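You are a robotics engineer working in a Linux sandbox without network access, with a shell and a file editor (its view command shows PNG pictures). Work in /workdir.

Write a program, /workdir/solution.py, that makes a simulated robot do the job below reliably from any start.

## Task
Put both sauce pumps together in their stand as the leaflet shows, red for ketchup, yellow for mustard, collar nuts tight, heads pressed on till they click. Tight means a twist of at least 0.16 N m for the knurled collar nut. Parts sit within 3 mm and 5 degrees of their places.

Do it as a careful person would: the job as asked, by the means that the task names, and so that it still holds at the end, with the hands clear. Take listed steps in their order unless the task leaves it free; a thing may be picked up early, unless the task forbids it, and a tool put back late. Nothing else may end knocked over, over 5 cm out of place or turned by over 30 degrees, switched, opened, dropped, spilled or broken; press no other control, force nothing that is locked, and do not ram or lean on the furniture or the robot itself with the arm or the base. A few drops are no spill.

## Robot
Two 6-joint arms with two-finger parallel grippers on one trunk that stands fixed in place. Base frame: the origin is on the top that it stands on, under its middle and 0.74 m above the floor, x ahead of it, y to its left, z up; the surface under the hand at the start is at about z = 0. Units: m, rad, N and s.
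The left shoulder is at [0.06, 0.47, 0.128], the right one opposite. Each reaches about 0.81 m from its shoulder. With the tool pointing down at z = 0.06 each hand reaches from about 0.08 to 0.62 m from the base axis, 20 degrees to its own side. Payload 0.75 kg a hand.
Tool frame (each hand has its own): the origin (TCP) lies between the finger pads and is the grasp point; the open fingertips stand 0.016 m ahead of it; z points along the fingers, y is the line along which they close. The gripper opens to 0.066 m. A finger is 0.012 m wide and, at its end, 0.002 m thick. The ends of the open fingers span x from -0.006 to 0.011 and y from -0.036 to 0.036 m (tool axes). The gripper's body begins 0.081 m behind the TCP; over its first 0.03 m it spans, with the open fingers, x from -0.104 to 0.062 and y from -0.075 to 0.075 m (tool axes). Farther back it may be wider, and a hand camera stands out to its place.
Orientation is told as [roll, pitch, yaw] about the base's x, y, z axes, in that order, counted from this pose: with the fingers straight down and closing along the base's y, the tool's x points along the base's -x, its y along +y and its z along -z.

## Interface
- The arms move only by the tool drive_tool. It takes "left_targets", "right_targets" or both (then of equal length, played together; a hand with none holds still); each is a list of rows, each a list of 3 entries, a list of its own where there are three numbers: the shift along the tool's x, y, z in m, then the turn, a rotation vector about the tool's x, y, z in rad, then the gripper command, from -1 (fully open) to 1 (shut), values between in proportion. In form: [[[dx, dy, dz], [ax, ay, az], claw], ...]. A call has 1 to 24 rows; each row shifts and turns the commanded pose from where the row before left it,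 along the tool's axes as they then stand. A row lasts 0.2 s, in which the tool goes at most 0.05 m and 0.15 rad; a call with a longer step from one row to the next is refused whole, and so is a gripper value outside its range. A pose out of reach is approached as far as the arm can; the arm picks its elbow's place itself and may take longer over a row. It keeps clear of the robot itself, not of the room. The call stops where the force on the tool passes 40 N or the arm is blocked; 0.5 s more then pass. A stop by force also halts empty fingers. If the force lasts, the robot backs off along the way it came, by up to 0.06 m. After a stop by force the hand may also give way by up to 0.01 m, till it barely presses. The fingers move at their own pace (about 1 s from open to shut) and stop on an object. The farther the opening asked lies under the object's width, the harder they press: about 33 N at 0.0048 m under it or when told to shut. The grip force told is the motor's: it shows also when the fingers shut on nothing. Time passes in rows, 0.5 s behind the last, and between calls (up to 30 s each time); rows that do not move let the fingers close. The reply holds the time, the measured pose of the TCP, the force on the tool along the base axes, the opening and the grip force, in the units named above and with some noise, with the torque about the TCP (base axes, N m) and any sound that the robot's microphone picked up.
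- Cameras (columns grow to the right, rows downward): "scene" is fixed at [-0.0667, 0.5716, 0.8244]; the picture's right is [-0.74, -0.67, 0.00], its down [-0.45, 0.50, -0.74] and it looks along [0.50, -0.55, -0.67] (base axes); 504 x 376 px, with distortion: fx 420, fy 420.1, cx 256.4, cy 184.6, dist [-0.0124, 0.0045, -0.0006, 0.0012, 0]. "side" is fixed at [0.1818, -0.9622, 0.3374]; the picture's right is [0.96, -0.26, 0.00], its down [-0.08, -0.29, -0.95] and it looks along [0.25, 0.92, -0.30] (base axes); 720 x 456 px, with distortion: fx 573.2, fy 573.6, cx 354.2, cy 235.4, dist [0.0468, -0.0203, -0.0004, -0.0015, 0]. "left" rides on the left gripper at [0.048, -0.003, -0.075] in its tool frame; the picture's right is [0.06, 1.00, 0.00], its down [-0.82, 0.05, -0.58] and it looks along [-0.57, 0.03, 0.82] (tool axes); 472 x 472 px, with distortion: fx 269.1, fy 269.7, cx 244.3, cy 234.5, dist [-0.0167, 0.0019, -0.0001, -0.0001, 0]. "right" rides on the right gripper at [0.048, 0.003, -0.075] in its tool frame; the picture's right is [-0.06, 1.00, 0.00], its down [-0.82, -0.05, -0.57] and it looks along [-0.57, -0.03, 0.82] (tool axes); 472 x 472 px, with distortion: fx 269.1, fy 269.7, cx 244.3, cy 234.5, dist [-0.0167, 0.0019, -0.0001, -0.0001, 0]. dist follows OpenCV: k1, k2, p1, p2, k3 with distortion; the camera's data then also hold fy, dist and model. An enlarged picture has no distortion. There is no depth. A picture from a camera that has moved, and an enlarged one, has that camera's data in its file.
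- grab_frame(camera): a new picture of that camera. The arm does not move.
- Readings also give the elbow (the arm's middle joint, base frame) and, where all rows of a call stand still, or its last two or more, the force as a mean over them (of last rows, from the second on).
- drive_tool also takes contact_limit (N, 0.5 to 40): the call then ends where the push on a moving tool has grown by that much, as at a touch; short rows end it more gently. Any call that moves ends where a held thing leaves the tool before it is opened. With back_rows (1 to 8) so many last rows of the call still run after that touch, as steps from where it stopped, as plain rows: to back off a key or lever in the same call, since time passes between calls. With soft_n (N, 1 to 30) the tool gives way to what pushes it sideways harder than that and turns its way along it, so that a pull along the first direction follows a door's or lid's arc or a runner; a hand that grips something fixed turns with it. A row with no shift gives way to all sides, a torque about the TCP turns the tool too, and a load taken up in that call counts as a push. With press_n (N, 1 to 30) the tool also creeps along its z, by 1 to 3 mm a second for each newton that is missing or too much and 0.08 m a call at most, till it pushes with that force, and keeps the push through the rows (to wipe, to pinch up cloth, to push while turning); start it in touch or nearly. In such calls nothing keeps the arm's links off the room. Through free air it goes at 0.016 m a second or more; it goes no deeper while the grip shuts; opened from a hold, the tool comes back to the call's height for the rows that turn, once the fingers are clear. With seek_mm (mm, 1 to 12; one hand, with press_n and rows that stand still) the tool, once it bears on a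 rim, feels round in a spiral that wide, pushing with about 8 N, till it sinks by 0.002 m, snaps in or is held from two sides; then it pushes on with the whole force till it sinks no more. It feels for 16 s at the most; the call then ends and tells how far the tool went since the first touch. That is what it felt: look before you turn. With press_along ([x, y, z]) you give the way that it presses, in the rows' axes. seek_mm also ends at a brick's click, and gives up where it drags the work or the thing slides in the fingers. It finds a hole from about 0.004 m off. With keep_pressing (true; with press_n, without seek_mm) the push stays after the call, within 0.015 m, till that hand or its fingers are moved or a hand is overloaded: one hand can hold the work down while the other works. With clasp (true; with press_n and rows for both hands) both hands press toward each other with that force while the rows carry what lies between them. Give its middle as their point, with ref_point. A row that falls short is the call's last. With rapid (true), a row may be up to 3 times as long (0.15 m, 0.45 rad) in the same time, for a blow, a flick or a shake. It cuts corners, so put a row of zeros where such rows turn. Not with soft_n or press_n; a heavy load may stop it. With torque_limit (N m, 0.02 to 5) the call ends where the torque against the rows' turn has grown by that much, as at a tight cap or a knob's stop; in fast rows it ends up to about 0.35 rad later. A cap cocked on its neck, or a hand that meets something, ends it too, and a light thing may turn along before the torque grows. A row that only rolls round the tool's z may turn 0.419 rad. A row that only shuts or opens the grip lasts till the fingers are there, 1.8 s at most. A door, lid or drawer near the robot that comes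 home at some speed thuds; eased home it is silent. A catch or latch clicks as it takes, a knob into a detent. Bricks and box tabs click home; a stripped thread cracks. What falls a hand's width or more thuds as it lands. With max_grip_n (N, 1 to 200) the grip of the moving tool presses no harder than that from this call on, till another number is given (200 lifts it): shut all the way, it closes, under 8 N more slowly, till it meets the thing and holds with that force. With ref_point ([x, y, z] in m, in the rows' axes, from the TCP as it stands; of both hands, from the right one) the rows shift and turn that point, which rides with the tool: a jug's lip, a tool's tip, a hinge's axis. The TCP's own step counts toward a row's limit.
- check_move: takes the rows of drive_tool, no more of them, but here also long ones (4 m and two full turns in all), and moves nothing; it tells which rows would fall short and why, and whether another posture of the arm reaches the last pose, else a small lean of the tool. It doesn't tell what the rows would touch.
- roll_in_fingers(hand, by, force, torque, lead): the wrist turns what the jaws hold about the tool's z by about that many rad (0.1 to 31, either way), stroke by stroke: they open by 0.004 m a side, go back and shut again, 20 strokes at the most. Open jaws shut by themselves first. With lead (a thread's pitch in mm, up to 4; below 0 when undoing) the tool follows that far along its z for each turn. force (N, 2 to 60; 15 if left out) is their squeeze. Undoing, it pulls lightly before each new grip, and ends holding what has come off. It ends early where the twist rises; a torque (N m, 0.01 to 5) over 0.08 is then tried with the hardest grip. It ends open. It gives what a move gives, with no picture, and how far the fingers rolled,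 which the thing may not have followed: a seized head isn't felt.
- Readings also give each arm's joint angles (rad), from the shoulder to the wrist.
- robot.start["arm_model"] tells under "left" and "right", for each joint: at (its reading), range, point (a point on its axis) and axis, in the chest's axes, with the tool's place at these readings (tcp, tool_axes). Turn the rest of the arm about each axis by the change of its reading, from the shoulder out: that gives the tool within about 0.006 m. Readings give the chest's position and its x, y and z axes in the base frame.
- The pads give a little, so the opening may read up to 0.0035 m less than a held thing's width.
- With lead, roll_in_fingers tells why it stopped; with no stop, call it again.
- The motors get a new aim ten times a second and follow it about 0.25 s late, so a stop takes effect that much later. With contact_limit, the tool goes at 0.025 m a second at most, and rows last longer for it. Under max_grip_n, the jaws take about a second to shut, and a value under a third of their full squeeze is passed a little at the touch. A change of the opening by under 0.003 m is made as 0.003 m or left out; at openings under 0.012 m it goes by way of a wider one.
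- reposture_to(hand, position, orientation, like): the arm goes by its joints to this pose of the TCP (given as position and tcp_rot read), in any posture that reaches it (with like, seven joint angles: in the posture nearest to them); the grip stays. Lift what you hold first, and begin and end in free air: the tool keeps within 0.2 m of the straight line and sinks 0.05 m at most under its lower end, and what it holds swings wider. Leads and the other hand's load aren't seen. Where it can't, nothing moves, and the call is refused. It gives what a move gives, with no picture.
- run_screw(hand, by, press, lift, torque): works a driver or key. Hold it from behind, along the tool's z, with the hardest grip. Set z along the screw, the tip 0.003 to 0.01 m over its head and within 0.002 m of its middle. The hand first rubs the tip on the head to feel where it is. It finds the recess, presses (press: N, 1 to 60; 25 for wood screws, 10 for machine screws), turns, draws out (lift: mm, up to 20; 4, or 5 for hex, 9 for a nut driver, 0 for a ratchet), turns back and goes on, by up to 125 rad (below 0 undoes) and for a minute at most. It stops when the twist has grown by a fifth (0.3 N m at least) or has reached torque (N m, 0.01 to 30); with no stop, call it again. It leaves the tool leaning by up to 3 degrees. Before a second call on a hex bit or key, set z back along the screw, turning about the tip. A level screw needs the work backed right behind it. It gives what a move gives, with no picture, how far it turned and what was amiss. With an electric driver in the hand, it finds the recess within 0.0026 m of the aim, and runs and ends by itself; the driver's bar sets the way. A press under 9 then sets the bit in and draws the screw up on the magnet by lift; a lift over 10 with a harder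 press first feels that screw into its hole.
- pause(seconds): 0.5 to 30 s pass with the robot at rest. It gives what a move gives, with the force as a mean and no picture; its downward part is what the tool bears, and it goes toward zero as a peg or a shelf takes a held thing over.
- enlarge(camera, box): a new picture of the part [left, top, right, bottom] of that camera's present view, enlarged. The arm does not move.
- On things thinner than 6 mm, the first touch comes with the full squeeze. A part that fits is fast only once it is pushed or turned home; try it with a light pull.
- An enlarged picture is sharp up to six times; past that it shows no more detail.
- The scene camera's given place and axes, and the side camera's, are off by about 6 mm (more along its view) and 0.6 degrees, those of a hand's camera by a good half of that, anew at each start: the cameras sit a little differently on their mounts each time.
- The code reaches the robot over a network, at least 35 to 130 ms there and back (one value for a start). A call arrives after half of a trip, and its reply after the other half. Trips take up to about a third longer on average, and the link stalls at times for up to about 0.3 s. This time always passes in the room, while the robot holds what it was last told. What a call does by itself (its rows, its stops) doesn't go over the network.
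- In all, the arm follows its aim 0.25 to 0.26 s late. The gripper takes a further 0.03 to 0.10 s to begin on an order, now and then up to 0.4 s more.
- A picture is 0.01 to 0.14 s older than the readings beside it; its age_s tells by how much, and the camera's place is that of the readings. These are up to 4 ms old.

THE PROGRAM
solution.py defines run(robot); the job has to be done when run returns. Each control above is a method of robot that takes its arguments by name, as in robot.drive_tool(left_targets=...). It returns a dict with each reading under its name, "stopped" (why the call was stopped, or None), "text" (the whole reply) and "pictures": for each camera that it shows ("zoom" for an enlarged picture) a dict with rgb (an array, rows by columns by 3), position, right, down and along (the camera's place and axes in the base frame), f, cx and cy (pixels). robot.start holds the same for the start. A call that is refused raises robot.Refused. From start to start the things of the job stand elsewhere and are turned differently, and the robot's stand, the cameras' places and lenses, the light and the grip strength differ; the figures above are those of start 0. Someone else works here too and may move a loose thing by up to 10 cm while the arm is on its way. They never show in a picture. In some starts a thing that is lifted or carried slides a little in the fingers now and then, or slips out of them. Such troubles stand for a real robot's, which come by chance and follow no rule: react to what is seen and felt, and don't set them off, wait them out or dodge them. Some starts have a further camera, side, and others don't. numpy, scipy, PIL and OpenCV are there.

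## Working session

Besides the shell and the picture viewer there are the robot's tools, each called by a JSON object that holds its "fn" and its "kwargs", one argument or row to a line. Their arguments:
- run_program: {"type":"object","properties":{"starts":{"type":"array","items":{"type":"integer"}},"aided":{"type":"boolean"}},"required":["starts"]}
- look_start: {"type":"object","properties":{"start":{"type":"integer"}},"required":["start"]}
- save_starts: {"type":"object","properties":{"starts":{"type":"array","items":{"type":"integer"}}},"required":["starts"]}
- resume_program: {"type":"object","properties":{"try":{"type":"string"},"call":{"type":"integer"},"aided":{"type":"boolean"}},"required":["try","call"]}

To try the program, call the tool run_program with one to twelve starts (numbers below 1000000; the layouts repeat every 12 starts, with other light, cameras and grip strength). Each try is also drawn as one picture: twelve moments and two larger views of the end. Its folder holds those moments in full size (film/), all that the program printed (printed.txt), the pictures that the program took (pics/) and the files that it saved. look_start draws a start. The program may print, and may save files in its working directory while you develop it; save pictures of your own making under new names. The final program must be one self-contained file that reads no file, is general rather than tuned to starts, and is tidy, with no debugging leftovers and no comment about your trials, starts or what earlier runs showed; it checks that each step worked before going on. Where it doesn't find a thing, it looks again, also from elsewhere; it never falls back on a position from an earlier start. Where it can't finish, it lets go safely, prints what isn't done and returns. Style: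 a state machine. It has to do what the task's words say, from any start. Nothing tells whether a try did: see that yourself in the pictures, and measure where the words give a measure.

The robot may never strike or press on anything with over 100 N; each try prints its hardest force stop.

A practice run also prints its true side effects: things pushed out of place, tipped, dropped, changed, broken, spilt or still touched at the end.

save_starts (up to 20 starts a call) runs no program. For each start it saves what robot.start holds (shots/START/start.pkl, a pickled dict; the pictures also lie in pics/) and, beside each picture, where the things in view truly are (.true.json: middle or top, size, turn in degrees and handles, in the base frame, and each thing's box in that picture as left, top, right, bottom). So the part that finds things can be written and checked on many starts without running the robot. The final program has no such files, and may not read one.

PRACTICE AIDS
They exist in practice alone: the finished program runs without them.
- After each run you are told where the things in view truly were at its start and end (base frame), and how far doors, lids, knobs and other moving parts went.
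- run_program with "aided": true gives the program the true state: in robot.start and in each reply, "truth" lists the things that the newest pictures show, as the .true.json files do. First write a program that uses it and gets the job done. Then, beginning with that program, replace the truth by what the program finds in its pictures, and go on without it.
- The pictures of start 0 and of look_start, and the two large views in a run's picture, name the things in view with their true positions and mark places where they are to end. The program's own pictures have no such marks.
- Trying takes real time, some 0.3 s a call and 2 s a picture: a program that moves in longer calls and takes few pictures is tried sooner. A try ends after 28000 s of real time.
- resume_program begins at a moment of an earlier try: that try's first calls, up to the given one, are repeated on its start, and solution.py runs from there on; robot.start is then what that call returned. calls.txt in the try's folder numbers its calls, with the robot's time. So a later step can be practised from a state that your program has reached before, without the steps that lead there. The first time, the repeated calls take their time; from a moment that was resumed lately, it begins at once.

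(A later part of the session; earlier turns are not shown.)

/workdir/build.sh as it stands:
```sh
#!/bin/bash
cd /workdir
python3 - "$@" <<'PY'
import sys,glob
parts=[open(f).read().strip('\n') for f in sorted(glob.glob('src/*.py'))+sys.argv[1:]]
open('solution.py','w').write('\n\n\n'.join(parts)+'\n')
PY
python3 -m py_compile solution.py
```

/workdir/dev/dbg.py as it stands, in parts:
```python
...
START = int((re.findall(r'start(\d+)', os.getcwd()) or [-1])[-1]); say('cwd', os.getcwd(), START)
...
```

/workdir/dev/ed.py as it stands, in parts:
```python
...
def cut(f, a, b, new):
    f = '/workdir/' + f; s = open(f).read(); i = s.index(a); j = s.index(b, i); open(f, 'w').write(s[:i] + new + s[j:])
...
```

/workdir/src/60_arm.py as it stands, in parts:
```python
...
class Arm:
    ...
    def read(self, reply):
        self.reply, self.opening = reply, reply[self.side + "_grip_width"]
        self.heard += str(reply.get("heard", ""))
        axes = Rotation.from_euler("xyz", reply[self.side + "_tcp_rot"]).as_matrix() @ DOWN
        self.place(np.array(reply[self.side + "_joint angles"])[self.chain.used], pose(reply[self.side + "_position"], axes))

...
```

```bash
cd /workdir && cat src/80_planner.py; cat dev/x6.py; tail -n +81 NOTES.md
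```

```text
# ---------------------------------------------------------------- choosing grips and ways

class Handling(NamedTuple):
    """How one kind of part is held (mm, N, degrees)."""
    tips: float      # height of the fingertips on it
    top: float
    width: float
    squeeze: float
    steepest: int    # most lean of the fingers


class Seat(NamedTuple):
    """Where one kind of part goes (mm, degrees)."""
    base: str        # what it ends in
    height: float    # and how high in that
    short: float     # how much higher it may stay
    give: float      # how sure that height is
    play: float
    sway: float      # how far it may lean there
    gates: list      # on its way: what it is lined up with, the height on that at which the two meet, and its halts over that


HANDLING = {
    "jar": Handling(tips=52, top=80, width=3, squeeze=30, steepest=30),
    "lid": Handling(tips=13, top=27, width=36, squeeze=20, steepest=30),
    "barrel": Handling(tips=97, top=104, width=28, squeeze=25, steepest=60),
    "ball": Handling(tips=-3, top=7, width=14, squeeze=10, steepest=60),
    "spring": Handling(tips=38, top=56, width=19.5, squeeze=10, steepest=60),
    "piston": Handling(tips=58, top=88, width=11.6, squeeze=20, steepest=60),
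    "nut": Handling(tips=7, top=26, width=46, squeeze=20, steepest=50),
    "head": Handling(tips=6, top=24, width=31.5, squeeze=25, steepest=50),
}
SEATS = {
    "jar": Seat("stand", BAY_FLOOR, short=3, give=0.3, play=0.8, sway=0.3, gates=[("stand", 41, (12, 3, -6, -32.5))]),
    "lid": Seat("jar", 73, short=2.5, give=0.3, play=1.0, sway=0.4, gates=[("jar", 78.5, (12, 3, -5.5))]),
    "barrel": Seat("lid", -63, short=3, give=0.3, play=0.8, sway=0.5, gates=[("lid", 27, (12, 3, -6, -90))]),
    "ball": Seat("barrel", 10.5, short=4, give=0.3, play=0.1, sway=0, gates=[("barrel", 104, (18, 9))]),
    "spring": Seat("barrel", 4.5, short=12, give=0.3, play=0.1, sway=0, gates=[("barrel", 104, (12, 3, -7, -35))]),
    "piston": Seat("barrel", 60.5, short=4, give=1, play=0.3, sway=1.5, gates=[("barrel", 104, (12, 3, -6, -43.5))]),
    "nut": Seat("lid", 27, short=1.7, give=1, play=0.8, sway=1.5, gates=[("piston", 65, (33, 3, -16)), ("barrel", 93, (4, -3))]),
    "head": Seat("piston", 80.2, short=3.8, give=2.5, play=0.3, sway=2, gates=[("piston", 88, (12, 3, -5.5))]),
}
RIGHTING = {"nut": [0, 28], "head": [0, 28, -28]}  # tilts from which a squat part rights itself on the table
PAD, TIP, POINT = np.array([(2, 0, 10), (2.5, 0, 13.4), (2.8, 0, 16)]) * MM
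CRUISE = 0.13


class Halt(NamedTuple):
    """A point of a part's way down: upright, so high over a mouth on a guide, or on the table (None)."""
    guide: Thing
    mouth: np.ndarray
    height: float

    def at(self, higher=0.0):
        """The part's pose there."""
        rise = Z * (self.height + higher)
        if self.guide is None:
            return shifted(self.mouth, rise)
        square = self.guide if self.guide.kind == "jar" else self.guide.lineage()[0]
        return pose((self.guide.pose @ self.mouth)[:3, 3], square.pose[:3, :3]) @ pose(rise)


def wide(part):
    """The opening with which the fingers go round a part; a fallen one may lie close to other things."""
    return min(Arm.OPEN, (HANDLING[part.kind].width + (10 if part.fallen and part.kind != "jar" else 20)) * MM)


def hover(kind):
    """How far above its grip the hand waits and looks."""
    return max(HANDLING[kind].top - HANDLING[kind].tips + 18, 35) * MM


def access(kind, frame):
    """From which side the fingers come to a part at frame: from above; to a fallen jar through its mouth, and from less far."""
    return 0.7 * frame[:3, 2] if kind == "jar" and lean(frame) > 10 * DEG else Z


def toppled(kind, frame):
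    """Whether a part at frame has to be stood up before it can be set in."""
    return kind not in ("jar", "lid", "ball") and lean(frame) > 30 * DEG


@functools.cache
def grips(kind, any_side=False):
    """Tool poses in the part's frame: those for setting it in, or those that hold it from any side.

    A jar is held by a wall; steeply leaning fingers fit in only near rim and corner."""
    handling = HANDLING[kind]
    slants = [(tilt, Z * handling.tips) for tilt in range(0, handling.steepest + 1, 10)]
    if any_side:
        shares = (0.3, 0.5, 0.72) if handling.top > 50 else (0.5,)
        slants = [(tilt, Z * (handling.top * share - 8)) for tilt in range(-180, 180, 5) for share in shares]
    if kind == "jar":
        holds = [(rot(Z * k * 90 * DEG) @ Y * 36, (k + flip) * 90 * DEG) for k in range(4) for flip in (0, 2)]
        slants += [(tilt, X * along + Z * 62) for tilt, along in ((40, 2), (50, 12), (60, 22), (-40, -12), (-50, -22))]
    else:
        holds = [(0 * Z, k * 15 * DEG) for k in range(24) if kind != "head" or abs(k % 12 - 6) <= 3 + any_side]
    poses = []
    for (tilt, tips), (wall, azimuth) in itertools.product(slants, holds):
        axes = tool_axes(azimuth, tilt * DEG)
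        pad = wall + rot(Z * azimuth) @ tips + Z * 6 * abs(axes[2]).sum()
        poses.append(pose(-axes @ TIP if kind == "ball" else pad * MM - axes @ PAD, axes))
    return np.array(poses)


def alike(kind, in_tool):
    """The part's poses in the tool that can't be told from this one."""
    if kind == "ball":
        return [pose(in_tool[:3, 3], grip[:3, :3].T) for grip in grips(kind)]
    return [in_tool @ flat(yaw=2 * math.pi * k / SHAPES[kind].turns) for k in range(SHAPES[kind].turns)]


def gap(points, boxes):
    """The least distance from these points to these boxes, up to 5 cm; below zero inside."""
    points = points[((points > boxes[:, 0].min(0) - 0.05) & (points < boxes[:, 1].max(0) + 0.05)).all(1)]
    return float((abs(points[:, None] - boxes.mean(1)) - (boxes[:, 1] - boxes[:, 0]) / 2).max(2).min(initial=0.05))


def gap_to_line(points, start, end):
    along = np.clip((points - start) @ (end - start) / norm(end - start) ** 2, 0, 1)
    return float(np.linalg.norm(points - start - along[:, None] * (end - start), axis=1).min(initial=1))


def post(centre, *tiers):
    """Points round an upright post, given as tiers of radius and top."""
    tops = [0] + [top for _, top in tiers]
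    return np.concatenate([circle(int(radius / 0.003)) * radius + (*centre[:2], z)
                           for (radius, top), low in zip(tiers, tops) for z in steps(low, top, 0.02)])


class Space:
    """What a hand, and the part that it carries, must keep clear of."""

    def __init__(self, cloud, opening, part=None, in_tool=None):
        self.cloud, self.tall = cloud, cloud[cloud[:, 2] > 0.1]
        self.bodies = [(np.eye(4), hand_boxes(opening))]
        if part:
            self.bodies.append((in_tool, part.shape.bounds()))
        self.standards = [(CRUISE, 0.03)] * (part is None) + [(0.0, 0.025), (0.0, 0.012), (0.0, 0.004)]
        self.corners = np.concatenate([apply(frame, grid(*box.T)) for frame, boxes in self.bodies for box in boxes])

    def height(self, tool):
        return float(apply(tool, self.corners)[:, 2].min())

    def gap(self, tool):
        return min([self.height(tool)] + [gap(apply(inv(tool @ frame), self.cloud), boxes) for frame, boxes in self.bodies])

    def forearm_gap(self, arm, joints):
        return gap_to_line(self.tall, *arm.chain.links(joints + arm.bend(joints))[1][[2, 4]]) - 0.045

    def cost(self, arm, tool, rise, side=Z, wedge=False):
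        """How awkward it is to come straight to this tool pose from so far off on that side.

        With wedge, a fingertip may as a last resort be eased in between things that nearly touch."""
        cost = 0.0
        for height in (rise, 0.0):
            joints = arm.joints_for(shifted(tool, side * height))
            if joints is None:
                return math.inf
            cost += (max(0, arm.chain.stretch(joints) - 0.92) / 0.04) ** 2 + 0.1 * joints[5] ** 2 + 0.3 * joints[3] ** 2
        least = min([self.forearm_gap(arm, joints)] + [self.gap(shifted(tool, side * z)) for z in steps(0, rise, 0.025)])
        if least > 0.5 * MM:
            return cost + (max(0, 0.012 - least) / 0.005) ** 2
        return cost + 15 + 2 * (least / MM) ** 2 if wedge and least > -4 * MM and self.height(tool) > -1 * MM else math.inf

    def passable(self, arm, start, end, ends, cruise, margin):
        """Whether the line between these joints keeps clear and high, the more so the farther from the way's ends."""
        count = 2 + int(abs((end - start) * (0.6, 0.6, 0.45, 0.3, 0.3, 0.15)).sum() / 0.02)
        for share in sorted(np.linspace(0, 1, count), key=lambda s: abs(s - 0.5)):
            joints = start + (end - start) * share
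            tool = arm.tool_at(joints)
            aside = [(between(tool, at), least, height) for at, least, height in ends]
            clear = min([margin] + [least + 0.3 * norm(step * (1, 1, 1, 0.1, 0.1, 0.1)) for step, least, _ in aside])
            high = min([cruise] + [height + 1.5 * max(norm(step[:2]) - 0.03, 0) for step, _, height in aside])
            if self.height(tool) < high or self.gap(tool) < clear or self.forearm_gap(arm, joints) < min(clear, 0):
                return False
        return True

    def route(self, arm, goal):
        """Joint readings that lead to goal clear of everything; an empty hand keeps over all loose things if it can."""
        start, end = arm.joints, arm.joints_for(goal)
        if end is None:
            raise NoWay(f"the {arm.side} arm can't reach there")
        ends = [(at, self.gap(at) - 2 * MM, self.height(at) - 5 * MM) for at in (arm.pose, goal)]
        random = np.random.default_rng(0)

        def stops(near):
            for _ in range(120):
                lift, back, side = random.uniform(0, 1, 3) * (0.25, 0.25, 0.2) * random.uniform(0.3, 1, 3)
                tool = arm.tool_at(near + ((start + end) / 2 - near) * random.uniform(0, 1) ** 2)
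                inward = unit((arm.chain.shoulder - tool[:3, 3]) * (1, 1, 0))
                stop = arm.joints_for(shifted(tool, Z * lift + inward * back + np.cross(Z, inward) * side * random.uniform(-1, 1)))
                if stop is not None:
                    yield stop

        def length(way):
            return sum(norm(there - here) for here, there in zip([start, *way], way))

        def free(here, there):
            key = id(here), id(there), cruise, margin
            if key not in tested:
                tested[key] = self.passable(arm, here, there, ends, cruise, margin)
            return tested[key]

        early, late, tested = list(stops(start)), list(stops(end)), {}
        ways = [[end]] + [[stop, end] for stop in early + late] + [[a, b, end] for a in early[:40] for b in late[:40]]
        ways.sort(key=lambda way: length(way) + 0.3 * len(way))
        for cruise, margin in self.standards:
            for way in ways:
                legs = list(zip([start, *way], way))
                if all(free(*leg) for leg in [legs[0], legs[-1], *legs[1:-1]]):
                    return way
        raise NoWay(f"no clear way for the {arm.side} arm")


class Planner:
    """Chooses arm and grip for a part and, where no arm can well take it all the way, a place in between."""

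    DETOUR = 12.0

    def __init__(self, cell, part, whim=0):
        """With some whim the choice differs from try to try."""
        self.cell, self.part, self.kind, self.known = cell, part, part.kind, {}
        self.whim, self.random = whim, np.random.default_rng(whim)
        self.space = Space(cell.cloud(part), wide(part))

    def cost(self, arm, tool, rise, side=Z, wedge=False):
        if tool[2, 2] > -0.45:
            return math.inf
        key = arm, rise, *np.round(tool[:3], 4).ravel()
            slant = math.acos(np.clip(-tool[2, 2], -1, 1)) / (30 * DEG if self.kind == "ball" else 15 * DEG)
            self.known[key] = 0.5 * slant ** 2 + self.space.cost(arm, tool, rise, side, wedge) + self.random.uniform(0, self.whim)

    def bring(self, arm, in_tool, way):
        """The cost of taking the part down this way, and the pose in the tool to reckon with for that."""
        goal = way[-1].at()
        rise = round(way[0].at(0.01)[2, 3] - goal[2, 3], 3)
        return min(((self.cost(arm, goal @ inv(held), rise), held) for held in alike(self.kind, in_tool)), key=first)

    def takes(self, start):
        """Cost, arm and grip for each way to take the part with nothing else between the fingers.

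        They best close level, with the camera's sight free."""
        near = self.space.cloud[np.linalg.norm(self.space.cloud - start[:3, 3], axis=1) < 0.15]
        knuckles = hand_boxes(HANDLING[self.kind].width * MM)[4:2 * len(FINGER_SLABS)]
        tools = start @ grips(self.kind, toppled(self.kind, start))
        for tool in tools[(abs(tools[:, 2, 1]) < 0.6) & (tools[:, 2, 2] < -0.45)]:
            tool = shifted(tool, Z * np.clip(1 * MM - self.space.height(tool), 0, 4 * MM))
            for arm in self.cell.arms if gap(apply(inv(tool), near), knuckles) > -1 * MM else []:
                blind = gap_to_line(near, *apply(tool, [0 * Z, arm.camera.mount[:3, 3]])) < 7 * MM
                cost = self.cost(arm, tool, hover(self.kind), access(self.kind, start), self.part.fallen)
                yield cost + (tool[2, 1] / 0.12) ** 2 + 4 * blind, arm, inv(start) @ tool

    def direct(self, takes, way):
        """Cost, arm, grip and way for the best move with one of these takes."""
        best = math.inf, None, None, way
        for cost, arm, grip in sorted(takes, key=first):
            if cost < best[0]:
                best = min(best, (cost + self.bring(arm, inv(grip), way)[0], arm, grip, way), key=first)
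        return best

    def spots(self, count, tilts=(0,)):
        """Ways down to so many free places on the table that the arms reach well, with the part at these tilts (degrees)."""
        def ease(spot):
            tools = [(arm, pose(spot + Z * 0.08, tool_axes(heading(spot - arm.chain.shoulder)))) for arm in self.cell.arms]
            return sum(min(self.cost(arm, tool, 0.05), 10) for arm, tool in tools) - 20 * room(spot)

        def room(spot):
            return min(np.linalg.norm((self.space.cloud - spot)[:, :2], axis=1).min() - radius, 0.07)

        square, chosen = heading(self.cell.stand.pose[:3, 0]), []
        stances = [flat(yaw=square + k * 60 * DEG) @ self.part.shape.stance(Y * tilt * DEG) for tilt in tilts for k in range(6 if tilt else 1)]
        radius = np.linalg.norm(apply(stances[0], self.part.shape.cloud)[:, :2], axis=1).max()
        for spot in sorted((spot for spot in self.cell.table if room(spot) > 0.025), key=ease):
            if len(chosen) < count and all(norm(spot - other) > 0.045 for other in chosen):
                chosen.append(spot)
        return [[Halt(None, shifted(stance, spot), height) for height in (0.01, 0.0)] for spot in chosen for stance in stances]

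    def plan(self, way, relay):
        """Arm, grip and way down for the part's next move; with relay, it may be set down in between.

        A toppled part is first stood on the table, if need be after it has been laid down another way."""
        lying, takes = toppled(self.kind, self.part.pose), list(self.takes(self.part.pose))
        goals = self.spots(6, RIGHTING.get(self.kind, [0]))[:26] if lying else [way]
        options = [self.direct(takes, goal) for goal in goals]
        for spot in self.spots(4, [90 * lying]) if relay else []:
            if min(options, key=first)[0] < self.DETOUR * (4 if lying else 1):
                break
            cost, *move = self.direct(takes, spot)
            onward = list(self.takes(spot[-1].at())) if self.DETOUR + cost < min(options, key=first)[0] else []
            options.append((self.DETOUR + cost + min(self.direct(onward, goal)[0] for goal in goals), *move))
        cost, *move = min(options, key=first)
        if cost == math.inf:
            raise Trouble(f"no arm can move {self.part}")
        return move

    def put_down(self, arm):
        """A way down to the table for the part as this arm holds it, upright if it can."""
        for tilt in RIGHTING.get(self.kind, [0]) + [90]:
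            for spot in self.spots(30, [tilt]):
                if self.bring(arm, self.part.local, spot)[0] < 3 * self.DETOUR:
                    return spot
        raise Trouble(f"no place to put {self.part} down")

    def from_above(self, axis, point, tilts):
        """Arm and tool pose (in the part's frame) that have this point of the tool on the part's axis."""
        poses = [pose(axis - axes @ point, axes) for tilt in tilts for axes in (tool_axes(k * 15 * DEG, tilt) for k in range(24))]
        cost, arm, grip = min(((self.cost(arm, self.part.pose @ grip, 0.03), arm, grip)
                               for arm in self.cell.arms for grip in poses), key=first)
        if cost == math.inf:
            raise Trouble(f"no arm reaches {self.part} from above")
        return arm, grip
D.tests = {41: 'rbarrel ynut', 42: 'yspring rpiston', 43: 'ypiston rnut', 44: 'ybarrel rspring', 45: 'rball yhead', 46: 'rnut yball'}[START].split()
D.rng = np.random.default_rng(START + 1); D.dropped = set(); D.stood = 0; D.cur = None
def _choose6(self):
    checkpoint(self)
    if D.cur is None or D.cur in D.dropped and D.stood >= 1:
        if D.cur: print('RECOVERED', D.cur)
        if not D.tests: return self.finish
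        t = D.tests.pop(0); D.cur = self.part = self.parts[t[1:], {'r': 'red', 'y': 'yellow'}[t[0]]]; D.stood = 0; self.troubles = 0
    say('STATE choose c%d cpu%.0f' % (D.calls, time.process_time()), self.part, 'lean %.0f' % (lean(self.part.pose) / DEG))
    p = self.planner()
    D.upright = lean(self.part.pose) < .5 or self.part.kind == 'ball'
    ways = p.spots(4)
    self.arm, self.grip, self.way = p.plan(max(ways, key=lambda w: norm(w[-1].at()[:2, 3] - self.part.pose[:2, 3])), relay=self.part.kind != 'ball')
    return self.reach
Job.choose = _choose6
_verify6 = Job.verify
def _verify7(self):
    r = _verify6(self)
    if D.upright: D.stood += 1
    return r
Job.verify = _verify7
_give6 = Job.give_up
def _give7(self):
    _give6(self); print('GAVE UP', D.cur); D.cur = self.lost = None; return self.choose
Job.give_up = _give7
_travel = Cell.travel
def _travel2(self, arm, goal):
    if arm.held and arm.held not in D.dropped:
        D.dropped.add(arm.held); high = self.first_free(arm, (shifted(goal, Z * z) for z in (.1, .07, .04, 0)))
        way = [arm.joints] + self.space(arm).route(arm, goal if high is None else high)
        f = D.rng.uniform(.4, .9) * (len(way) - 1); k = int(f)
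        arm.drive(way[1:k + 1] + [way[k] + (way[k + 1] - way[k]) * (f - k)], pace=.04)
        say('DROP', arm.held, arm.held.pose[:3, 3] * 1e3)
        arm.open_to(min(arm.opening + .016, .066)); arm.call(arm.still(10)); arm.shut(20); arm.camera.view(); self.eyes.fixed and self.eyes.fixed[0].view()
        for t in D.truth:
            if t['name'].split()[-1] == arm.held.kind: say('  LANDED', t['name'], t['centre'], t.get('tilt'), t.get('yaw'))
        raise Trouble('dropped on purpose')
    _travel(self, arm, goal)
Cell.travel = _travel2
```

```bash
cd /workdir && ./build.sh && time python3 dev/dry.py 8 2>&1 | tail -15
```

```text
both pumps are put together
8 cpu 54 rows 1533 rjar:R10 yjar:R0 rlid:R0 ylid:R0 rbar:L40 ybar:R0 rbal:L20 ybal:R0 rspr:L40 yspr:R0 rpis:R40 ypis:R0 rnut:R30 (R0) ynut:R0 (R0) rhea:R40 yhea:R0
   witnesses {'sc+si': 52, 'si+le': 12, 'si+sc': 16, 'sc+ri': 8, 'sc+le': 2} [array([-0.6, -0.3,  1.6,  0.4,  1.9, -1.8]), array([-0.6, -0.3,  1.6,  0.4,  2. , -1.9])]
real	0m54.610s
user	0m54.748s
sys	0m0.028s
```

```bash
cd /workdir && cat dev/dbg.py; cat dev/x5.py; cat dev/ed.py; nproc; free -g
```

```text
# ---- development hooks
import pickle, time, os, sys, traceback, builtins
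np.set_printoptions(precision=1, suppress=True, linewidth=200)
U6 = np.r_[[1000] * 3, [1 / DEG] * 3]
LOG = open('log.txt', 'w', buffering=1)
def say(*a): builtins.print(*a, file=LOG)
def print(*a):
    say('PRINT', *a); builtins.print(str(' '.join(map(str, a)))[:110]) if D.prints < 7 or not str(a[0]).startswith('trouble') else 0; D.prints += 1
class D: n = 0; ov = None; view = None; moves = []; calls = 0; robot = None; truth = []; known = {}; save = True; t = 0; prints = 0; quiet = False; stop = None; blind = False
def flush(keep=0):
    while len(D.ovs) > keep:
        view = next(iter(D.ovs)); ov = D.ovs.pop(view)
        if D.save: os.makedirs('ov', exist_ok=True); cv2.imwrite('ov/%04d.jpg' % view.n, ov[..., ::-1], [1, 80])
D.ovs = {}; D.fits = []
_vinit = View.__init__
def _vinit2(self, *a): _vinit(self, *a); self.n = D.calls
View.__init__ = _vinit2
_init = Fit.__init__
def _fit(self, view, frame, cov, points, tangents):
    _init(self, view, frame, cov, points, tangents)
    D.last = 'n%d q%.2f b%.0f s%.1f %s' % (len(points), self.quality, self.blur, self.surprise, self.step * U6)
    if D.quiet: return
    if view not in D.ovs:
        flush(3); D.ovs[view] = cv2.resize(view.rgb, None, fx=1.3, fy=1.3, interpolation=cv2.INTER_CUBIC)
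    for f, c, r in ((frame, (255, 0, 255), 4), (nudge(frame, self.step), (0, 255, 255) if self.quality > Eyes.SURE else (0, 0, 255), 7)):
        for u in view.project(apply(f, points)): cv2.circle(D.ovs[view], tuple(int(v) for v in np.round(np.clip(((u + .5) * 1.3 - .5) * 8, -1e5, 1e5))), r, c, -1, cv2.LINE_AA, 3)
Fit.__init__ = _fit
_efit = Eyes.fit
def _efit2(self, view, thing):
    r = _efit(self, view, thing)
    if not D.quiet and r[0]: D.fits.append((view.n, thing.kind, nudge(r[0].frame, r[0].step), r[0].quality, r[0].points, view.camera.name, thing.parent is not None and not isinstance(thing.parent, Thing)))
    if not D.quiet and r[0]: say('   fit c%d %s x%.1f %-9s' % (view.n, view.camera.name[:2], view.focal / view.camera.lens.focal, (thing.colour or '-')[0] + thing.kind), D.last)
    return r
Eyes.fit = _efit2
_look = Eyes.look
def _look2(self, cameras, things, frame=()):
    r = _look(self, cameras, things, frame)
    if not D.quiet: say('   LOOK c%d' % D.calls, '+'.join(c.name[:2] for c in cameras), ' '.join('%s:%s' % (t.kind, '-' if q is None else '%.2f' % q) for t, q in r.items()))
    return r
Eyes.look = _look2
def _quiet(name):
    f = getattr(Finder, name)
    def g(self, thing, shots, *a, **k):
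        D.quiet = True; t = time.process_time()
        try: r = f(self, thing, shots, *a, **k)
        finally: D.quiet = False
        say('  ', name, thing, len(shots), r, thing.pose[:3, 3] * 1e3, 'yaw %.0f lean %.0f cpu %.1f' % (heading(thing.pose[:3, 0]) / DEG, lean(thing.pose) / DEG, time.process_time() - t)); return r
    setattr(Finder, name, g)
_quiet('find'); _quiet('recheck'); _quiet('pin_down')
def extra(r): return [l for l in r['text'].split('\n') if not l.startswith(('left', 'right', 'chest', 't:', 'stops so far'))]
import re
START = int((re.findall(r'start(\d+)', os.getcwd()) or [-1])[-1]); say('cwd', os.getcwd(), START)
class Spy:
    def __init__(s, r): D.robot = s; s.r = r; s.start = dict(r.start, pictures={k: v for k, v in r.start['pictures'].items() if k != 'side' or not D.blind}); s.Refused = r.Refused; s.note(r.start)
    def note(s, r):
        D.t = r.get('t', D.t)
        if r.get('truth'):
            t = r['truth']; D.truth = t['things'] if isinstance(t, dict) and 'things' in t else t
    def __getattr__(s, k):
        f = getattr(s.r, k)
        def g(**a):
            D.calls += 1; r = f(**a); s.note(r)
            if k not in ('enlarge', 'grab_frame'):
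                D.moves.append((D.calls, k, {x: y for x, y in a.items() if 'targets' not in x}, {x: y for x, y in r.items() if x not in ('pictures', 'truth', 'text')}))
                if extra(r): say('  NOTE c%d' % D.calls, extra(r))
            return r
        return g
_drive = Arm.drive
def _drive2(self, path, *a, **k):
    b = self.pose; _drive(self, path, *a, **k)
    say('    c%d %s drive%d %s miss %s F %s w %.1f' % (D.calls, self.side[0], len(path), between(b, self.tool_at(path[-1]))[:3] * 1e3, between(self.tool_at(path[-1]), self.pose)[:3] * 1e3, np.array(self.reply[self.side + '_force']), self.opening * 1e3))
Arm.drive = _drive2
_push = Arm.push
def _push2(self, f):
    r = _push(self, f); say('    c%d push F %.1f at %s' % (D.calls, r, self.pose[:3, 3] * 1e3)); return r
Arm.push = _push2
_gb = Eyes.green_bore
def _gb2(self, camera, barrel):
    pc = np.percentile
    def spy(a, q):
        r = pc(a, q)
        if q == 90: say('   GREEN c%d %.2f off-axis %.0f' % (D.calls, r, math.acos(unit(camera.pose[:3, 3] - apply(barrel.pose, Z * .1))[2]) / DEG))
        return r
    np.percentile = spy
    try: return _gb(self, camera, barrel)
    finally: np.percentile = pc
Eyes.green_bore = _gb2
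def tell(part):
    for t in D.truth:
        if t['name'].split()[-1] == part.kind and norm(np.array(t['centre'][:2]) - part.pose[:2, 3]) < .045: say('  TRUTH', t['name'], np.array(t['centre']) * 1e3, 'yaw', t.get('yaw'), 'tilt', t.get('tilt'), '| mine', part.pose[:3, 3] * 1e3, 'yaw %.1f lean %.1f' % (heading(part.pose[:3, 0]) / DEG, lean(part.pose) / DEG), 'stand', [x['yaw'] for x in D.truth if 'stand' in x['name']])
def _state(name):
    f = getattr(Job, name)
    def g(self):
        p = self.part; a = self.arm; info = ''
        if name == 'choose':
            checkpoint(self)
            if D.stop and self.steps and self.steps[0][1] == D.stop: return self.finish
        if name in ('recover', 'search'): checkpoint(self)
        if name == 'reach': info = '%s tilt %.0f az %.0f -> %s' % (a.side, math.acos(np.clip(-self.over_part()[2, 2], -1, 1)) / DEG, heading(-self.over_part()[:3, 0]) / DEG, self.way[0].guide or (self.way[0].mouth[:2, 3] * 1e3, round(lean(self.way[0].mouth) / DEG)))
        if name in ('carry', 'line_up', 'back_off', 'let_go'): info = 'h%.0f inhand %s lean %.1f miss %s tilt %.0f' % (self.way[min(self.halt, len(self.way) - 1)].height * 1e3, (part_shift(self)) * U6, lean(p.pose) / DEG, self.miss(self.way[min(self.halt, len(self.way) - 1)])[:3] * 1e3, math.acos(np.clip(-a.pose[2, 2], -1, 1)) / DEG)
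        say('STATE %s c%d t%.0f real%.0f cpu%.0f' % (name, D.calls, D.t, time.time() - T0, time.process_time()), '' if name == 'choose' else p, info)
        try: return f(self)
        finally:
            if name in ('verify', 'tighten', 'press'): say('  RESULT', p, p.local[:3, 3] * 1e3, 'lean %.1f' % (lean(p.local) / DEG)); tell(p)
    g.__name__ = name; setattr(Job, name, g)
def part_shift(job):
    return min((between(h, job.part.local) for h in alike(job.part.kind, inv(job.grip))), key=lambda s: norm(s[3:]) + 20 * norm(s[:3]))
for _n in 'survey search choose reach grasp carry line_up lower back_off wring push_on let_go verify peer tighten press recover give_up finish'.split(): _state(_n)
class _P(pickle.Pickler):
    def persistent_id(s, o):
        if o is D.robot: return 'robot'
        if isinstance(o, type) and globals().get(o.__name__) is o: return 'class:' + o.__name__
        for k, v in SHAPES.items():
            if o is v: return 'shape:' + k
Thing.fallen = False
class _U(pickle.Unpickler):
    def persistent_load(s, p): return D.robot if p == 'robot' else SHAPES[p[6:]] if p.startswith('shape:') else globals()[p[6:]]
def checkpoint(job):
    for a in job.cell.arms: a.reply = {k: v for k, v in a.reply.items() if k not in ('pictures', 'truth')}
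    os.makedirs('ck', exist_ok=True)
    with open('ck/%04d.pkl' % D.calls, 'wb') as f: _P(f).dump(job)
def restore(run, call):
    D.calls = call
    return _U(open('/workdir/runs/%s/ck/%04d.pkl' % (run, call), 'rb')).load()
T0 = time.time()
RESUME = None
def run(robot):
    robot = Spy(robot)
    try:
        if RESUME: job = restore(*RESUME[:2]); job.run(getattr(job, RESUME[2]))
        else: job = Job(robot); job.run(job.survey)
    except Exception: say(traceback.format_exc()); builtins.print(traceback.format_exc()[-400:])
    finally: flush(); pickle.dump(D.moves, open('moves.pkl', 'wb')); pickle.dump(D.fits, open('fits.pkl', 'wb')); say('END c%d t%.0f real%.0f' % (D.calls, D.t, time.time() - T0))
D.blind = START in (37, 39)
def sub(f, a, b, n=1):
    f = '/workdir/' + f; s = open(f).read(); assert s.count(a) >= 1, (f, a); open(f, 'w').write(s.replace(a, b) if n == 0 else s.replace(a, b, n))
def cut(f, a, b, new):
    f = '/workdir/' + f; s = open(f).read(); i = s.index(a); j = s.index(b, i); open(f, 'w').write(s[:i] + new + s[j:])
G, K, S, A, V, R, E, F, P, C, J, Dg = ['src/%s.py' % n for n in '10_geometry 20_kinematics 30_shapes 40_atlas 50_vision 60_arm 70_eyes 75_finder 80_planner 85_cell 90_job'.split()] + ['dev/dbg.py']
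2
               total        used        free      shared  buff/cache   available
Mem:               3           0           3           0           0           3
Swap:              0           0           0
```

```bash
cd /workdir && cat src/00_head.py src/40_atlas.py src/70_eyes.py
```

```text
"""Twin sauce pump: puts both pumps together in their stand, in the leaflet's order.

The hand cameras find each part by fitting a model of its edges.  A Kalman filter joins these
fits into one map of the parts and learns on the way how far each arm truly lies from its
readings.  A state machine (class Job) picks, carries, sets in and checks one part after another.
Lengths are in m and angles in rad unless a name says otherwise.
"""
import contextlib
import functools
import itertools
import math
from typing import NamedTuple

import cv2
import numpy as np
from scipy.spatial.transform import Rotation

MM = 0.001
DEG = math.pi / 180
X, Y, Z = np.eye(3)


class Trouble(Exception):
    """A step did not work; the text tells what was found."""


class NoWay(Trouble):
    """An arm can't get there; it has not moved."""


class Lost(Trouble):
    """A thing is not where the map has it."""

    def __init__(self, thing):
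        super().__init__(f"{thing} is not where it was")
        self.thing = thing
# ---------------------------------------------------------------- the map

class Atlas:
    """One Kalman filter over the errors of every pose and of both arms."""

    def __init__(self):
        self.cov, self.members = np.zeros((0, 0)), []

    def enrol(self, member, cov):
        size = len(self.cov)
        self.cov = np.pad(self.cov, (0, len(cov)))
        self.cov[size:, size:] = cov
        self.members.append(member)
        return slice(size, size + len(cov))

    def fade(self, at, keep, fresh):
        """Scales these errors by keep and adds new ones."""
        self.cov[at] *= keep
        self.cov[:, at] *= keep
        self.cov[at, at] += fresh

    def save(self):
        return self.cov.copy(), [dict(vars(member)) for member in self.members]

    def restore(self, saved):
        self.cov = saved[0].copy()
        for member, state in zip(self.members, saved[1]):
            vars(member).update(state)

    def doubt(self, slope):
        return slope @ self.cov @ slope.T

    def correct(self, slope, information, pull):
        """Takes in a measurement of slope @ errors, given in information form."""
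        shared = self.cov @ slope.T
        gain = shared @ np.linalg.inv(np.eye(len(slope)) + information @ slope @ shared)
        self.cov -= gain @ information @ shared.T
        self.cov = (self.cov + self.cov.T) / 2
        step = gain @ pull
        for member in self.members:
            member.absorb(step[member.at])


class Body:
    """A pose that hangs on a parent: another body, an arm, or the table (None)."""

    def __init__(self, atlas, parent, local, cov):
        self.atlas, self.parent, self.local = atlas, parent, local
        self.at = atlas.enrol(self, cov)

    def absorb(self, step):
        self.local = nudge(self.local, step)

    @property
    def pose(self):
        return self.parent.pose @ self.local if self.parent else self.local

    def slope(self):
        """How the pose in the room depends on the atlas's errors."""
        if self.parent:
            base = self.parent.pose
            slope = lever(base[:3, :3] @ self.local[:3, 3]) @ self.parent.slope()
        else:
            base, slope = np.eye(4), np.zeros((6, len(self.atlas.cov)))
        slope[:, self.at] += both(base)
        return slope

    def seen_from(self, other):
        """The pose in the other's frame, and its slope."""
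        here, there = self.pose, other.pose
        return inv(there) @ here, both(there).T @ (self.slope() - lever(here[:3, 3] - there[:3, 3]) @ other.slope())

    def settle(self, parent, local, cov):
        """Starts afresh on a new parent."""
        self.parent, self.local = parent, local
        self.atlas.fade(self.at, 0.0, cov)

    def loosen(self, cov):
        self.atlas.fade(self.at, 1.0, cov)


class Thing(Body):
    """A part, a rack, the stand or the leaflet; its origin is the middle of its foot (of a ball, its centre)."""

    def __init__(self, atlas, kind, colour=None):
        super().__init__(atlas, None, np.eye(4), np.zeros((6, 6)))
        self.kind, self.colour, self.shape = kind, colour, SHAPES[kind]
        self.home, self.play, self.firm, self.fallen = None, None, False, False

    def __str__(self):
        return f"the {self.colour} pump's {self.kind}" if self.colour else f"the {self.kind}"

    def lineage(self):
        """What it rests in, from the lowest up, and itself."""
        return (self.parent.lineage() if isinstance(self.parent, Thing) else []) + [self]

    def family(self):
        """Itself and all that rests in it."""
        return [thing for thing in self.atlas.members if isinstance(thing, Thing) and self in thing.lineage()]

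    def slack(self):
        """How far it may have moved unnoticed: on the table, in a seat or in the fingers."""
        if self.parent is None:
            return sliding(8 * MM, 6 * DEG)
        return loose(4 * MM, 6 * DEG) if isinstance(self.parent, Thing) else pinched(5 * MM, 8 * DEG)

    def rest_in(self, parent, home, play):
        """Puts it in a seat, where it has this much play."""
        self.home, self.play = home, play
        self.settle(parent, home, play)

    def stand_below(self, shift, turn):
        """Takes it to stand on the table, about under where it is now."""
        self.settle(None, flat(*self.pose[:2, 3], yaw=heading(self.pose[:3, 0])) @ self.shape.stance(0 * Z), on_table(shift, turn))

    def shake(self, keep=0.6):
        """After a touch it may have slid on the table, or within its play."""
        if self.parent is None:
            self.loosen(sliding(1 * MM, 0.5 * DEG))
        else:
            self.local = nudge(self.home, keep * between(self.home, self.local))
            self.atlas.fade(self.at, keep, self.play * (1 - keep ** 2))


def sliding(shift, turn):
    return spread(shift, shift, 0, 0, 0, turn)


def on_table(shift, turn):
    return spread(shift, shift, 0.2 * MM, 0.1 * DEG, 0.1 * DEG, turn)


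def pinched(shift, turn):
    """How a thing gives between two flat pads."""
    return spread(shift, shift / 6, shift, turn / 5, turn, turn / 5)


def loose(shift, turn):
    return spread(shift, shift, shift, turn, turn, turn)
# ---------------------------------------------------------------- looking at the things

class Eyes:
    """Corrects the atlas from the cameras' pictures."""

    SURE, GOOD = 0.5, 0.73
    TRUNK = limb(0 * Z, 0.9 * Z, 0.025)

    def __init__(self, robot, atlas, arms, things):
        self.atlas, self.arms, self.things = atlas, arms, things
        self.fixed = [Camera(robot, atlas, name) for name in ("scene", "side") if name in robot.start["pictures"]]

    def visible(self, camera, thing, lens):
        """The thing's edge points and tangents that this lens of the camera shows."""
        eye, frame = camera.pose[:3, 3], thing.pose
        points, tangents = thing.shape.edges(apply(inv(frame), eye))
        placed = apply(frame, points)
        seen = lens.shows(apply(inv(camera.pose), placed))
        robot = [self.TRUNK] + [solid for arm in self.arms for solid in arm.solids(camera)]
        for shape, at in [(other.shape, other.pose) for other in self.things] + robot:
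            back = inv(at)
            seen[seen] = ~shape.hides(apply(back, placed[seen]), apply(back, eye))
        return points[seen], tangents[seen]

    def frame_box(self, camera, things):
        """The part of the picture that holds these things, wherever they may be."""
        low, high, lens = [], [], camera.lens
        for thing in things:
            points, tangents = self.visible(camera, thing, lens)
            if len(points):
                frame, slope = thing.seen_from(camera)
                spots, _, slopes = lens.trace(frame, points, tangents)
                margin = 5 + 2.5 * np.sqrt(np.einsum("nij,jk,nik->ni", slopes, self.atlas.doubt(slope), slopes))
                low.append((spots - margin).min(0))
                high.append((spots + margin).max(0))
        if not low:
            return None
        low, high = np.clip(np.min(low, 0), 0, None), np.minimum(np.max(high, 0), lens.size)
        size = np.ceil(lens.size * np.clip(max((high - low) / lens.size), 1 / 6, 1))
        corner = np.clip((low + high - size) / 2, 0, lens.size - size).astype(int)
        return [*corner, *(corner + size)]

    def witnesses(self, arm, things):
        """The two cameras, other than the arm's own, that show these things best."""
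        def worth(camera):
            counts = [len(self.visible(camera, thing, camera.lens)[0]) for thing in things]
            shown = sum(min(count, 50) for count in counts if count > 14)
            return shown ** 2 * camera.lens.focal / norm(camera.pose[:3, 3] - things[0].pose[:3, 3])

        others = self.fixed + [other.camera for other in self.arms if other is not arm]
        return [camera for camera in sorted(others, key=worth, reverse=True)[:2] if worth(camera)]

    def fit(self, view, thing):
        """The thing's fit to the view and the slope of its pose; None if too little of it shows."""
        points, tangents = self.visible(view.camera, thing, view)
        if len(points) < 14:
            return None, None
        frame, slope = thing.seen_from(view.camera)
        fit = Fit(view, frame, self.atlas.doubt(slope), points, tangents)
        return (fit, slope) if len(points) > min(2 * fit.blur, 55) else (None, None)

    def check(self, view, thing):
        """The fit's quality, with the atlas corrected, if the thing is found; 0 if not; None if out of sight."""
        fit, slope = self.fit(view, thing)
        if fit is None:
            return None
        if fit.quality < self.SURE + min(0.004 * fit.blur, 0.15) - 0.12 * (thing.firm or thing.fallen or thing.kind == "spring"):
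            return 0
        self.atlas.correct(slope, fit.information, fit.pull)
        return fit.quality

    def locate(self, views, thing):
        """Like check, for several views.  A thing that may have moved and fits badly is also sought a little way off."""
        before = self.atlas.save()
        votes = {view: self.check(view, thing) for view in views}
        views = [view for view in views if votes[view] is not None]
        if not views:
            return None
        quality = np.mean([votes[view] for view in views])
        to_beat, best = quality + 0.08, self.atlas.save()
        for lead in range(len(views) if quality < self.GOOD and not thing.firm else 0):
            self.atlas.restore(before)
            thing.loosen(thing.slack())
            wider = np.mean([self.check(view, thing) or 0 for view in views[lead:] + views[:lead]])
            if wider > to_beat:
                to_beat, quality, best = wider, wider, self.atlas.save()
        self.atlas.restore(best if quality > 0.3 else before)
        return quality if quality > 0.3 else 0

    def look(self, cameras, things, frame=()):
        """Locates the things in a picture from each camera, enlarged round those in frame."""
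        views = [camera.view(self.frame_box(camera, frame)) for camera in cameras]
        return {thing: self.locate(views, thing) for thing in things}

    def green_bore(self, camera, barrel):
        """Whether the barrel's bore shines green, as it does over a ball that no spring covers."""
        view = camera.view(self.frame_box(camera, [barrel]))
        mouth = np.concatenate([circle(6 * radius) * radius + Z * 103 for radius in range(1, 10)]) * MM
        spots = view.pixels(view.project(apply(barrel.seen_from(camera)[0], mouth)))
        red, green, blue = cv2.GaussianBlur(view.rgb.astype(np.float32), (0, 0), 1.5)[spots].T + 6
        return np.percentile(2 * green / (red + blue), 90) > 1.2

    def calibrate(self, arm, views):
        """Finds the camera's place on the hand from the open fingers, which stay dark in all these views."""
        brightest = np.max([view.rgb for view in views], 0)
        view = View({"rgb": brightest, "f": views[0].focal, "cx": views[0].centre[0], "cy": views[0].centre[1]}, arm.camera)
        shape = finger_shape(arm.opening)
        frame, slope = Body.seen_from(arm, arm.camera)
        seen = view.shows(apply(frame, shape.points))
        fit = Fit(view, frame, self.atlas.doubt(slope), shape.points[seen], shape.tangents[seen])
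        if fit.quality > self.SURE:
            self.atlas.correct(slope, fit.information, fit.pull)

    def register(self, things):
        """Finds the fixed cameras' true places from these things, each of the first few in turn leading; else does without."""
        for camera in list(self.fixed):
            view, before = camera.view(self.frame_box(camera, things)), self.atlas.save()
            quality, best = 0.55, before
            for lead in range(4):
                votes = [self.check(view, thing) for thing in things[lead:] + things[:lead]]
                votes = [vote for vote in votes if vote is not None]
                if len(votes) > 2 and np.mean(votes) > quality + 0.02:
                    quality, best = np.mean(votes), self.atlas.save()
                self.atlas.restore(before)
            self.atlas.restore(best)
            if best is before:
                self.fixed.remove(camera)
```

```bash
cd /workdir && python3 - <<'E'
exec(open('dev/ed.py').read())
cut('dev/x6.py', "D.tests = ", "[START]", "D.tests = {41: 'rball ypiston', 42: 'yhead rpiston', 43: 'ypiston rspring', 44: 'yball rhead', 45: 'rball yspring', 46: 'rlid yball'}")
E
./build.sh dev/dbg.py dev/x6.py; rm -rf bak/src_038; cp -r src bak/src_038; df -h /workdir | tail -1
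```

```text
/dev/vda        252G  5.4G   76G   7% /
```

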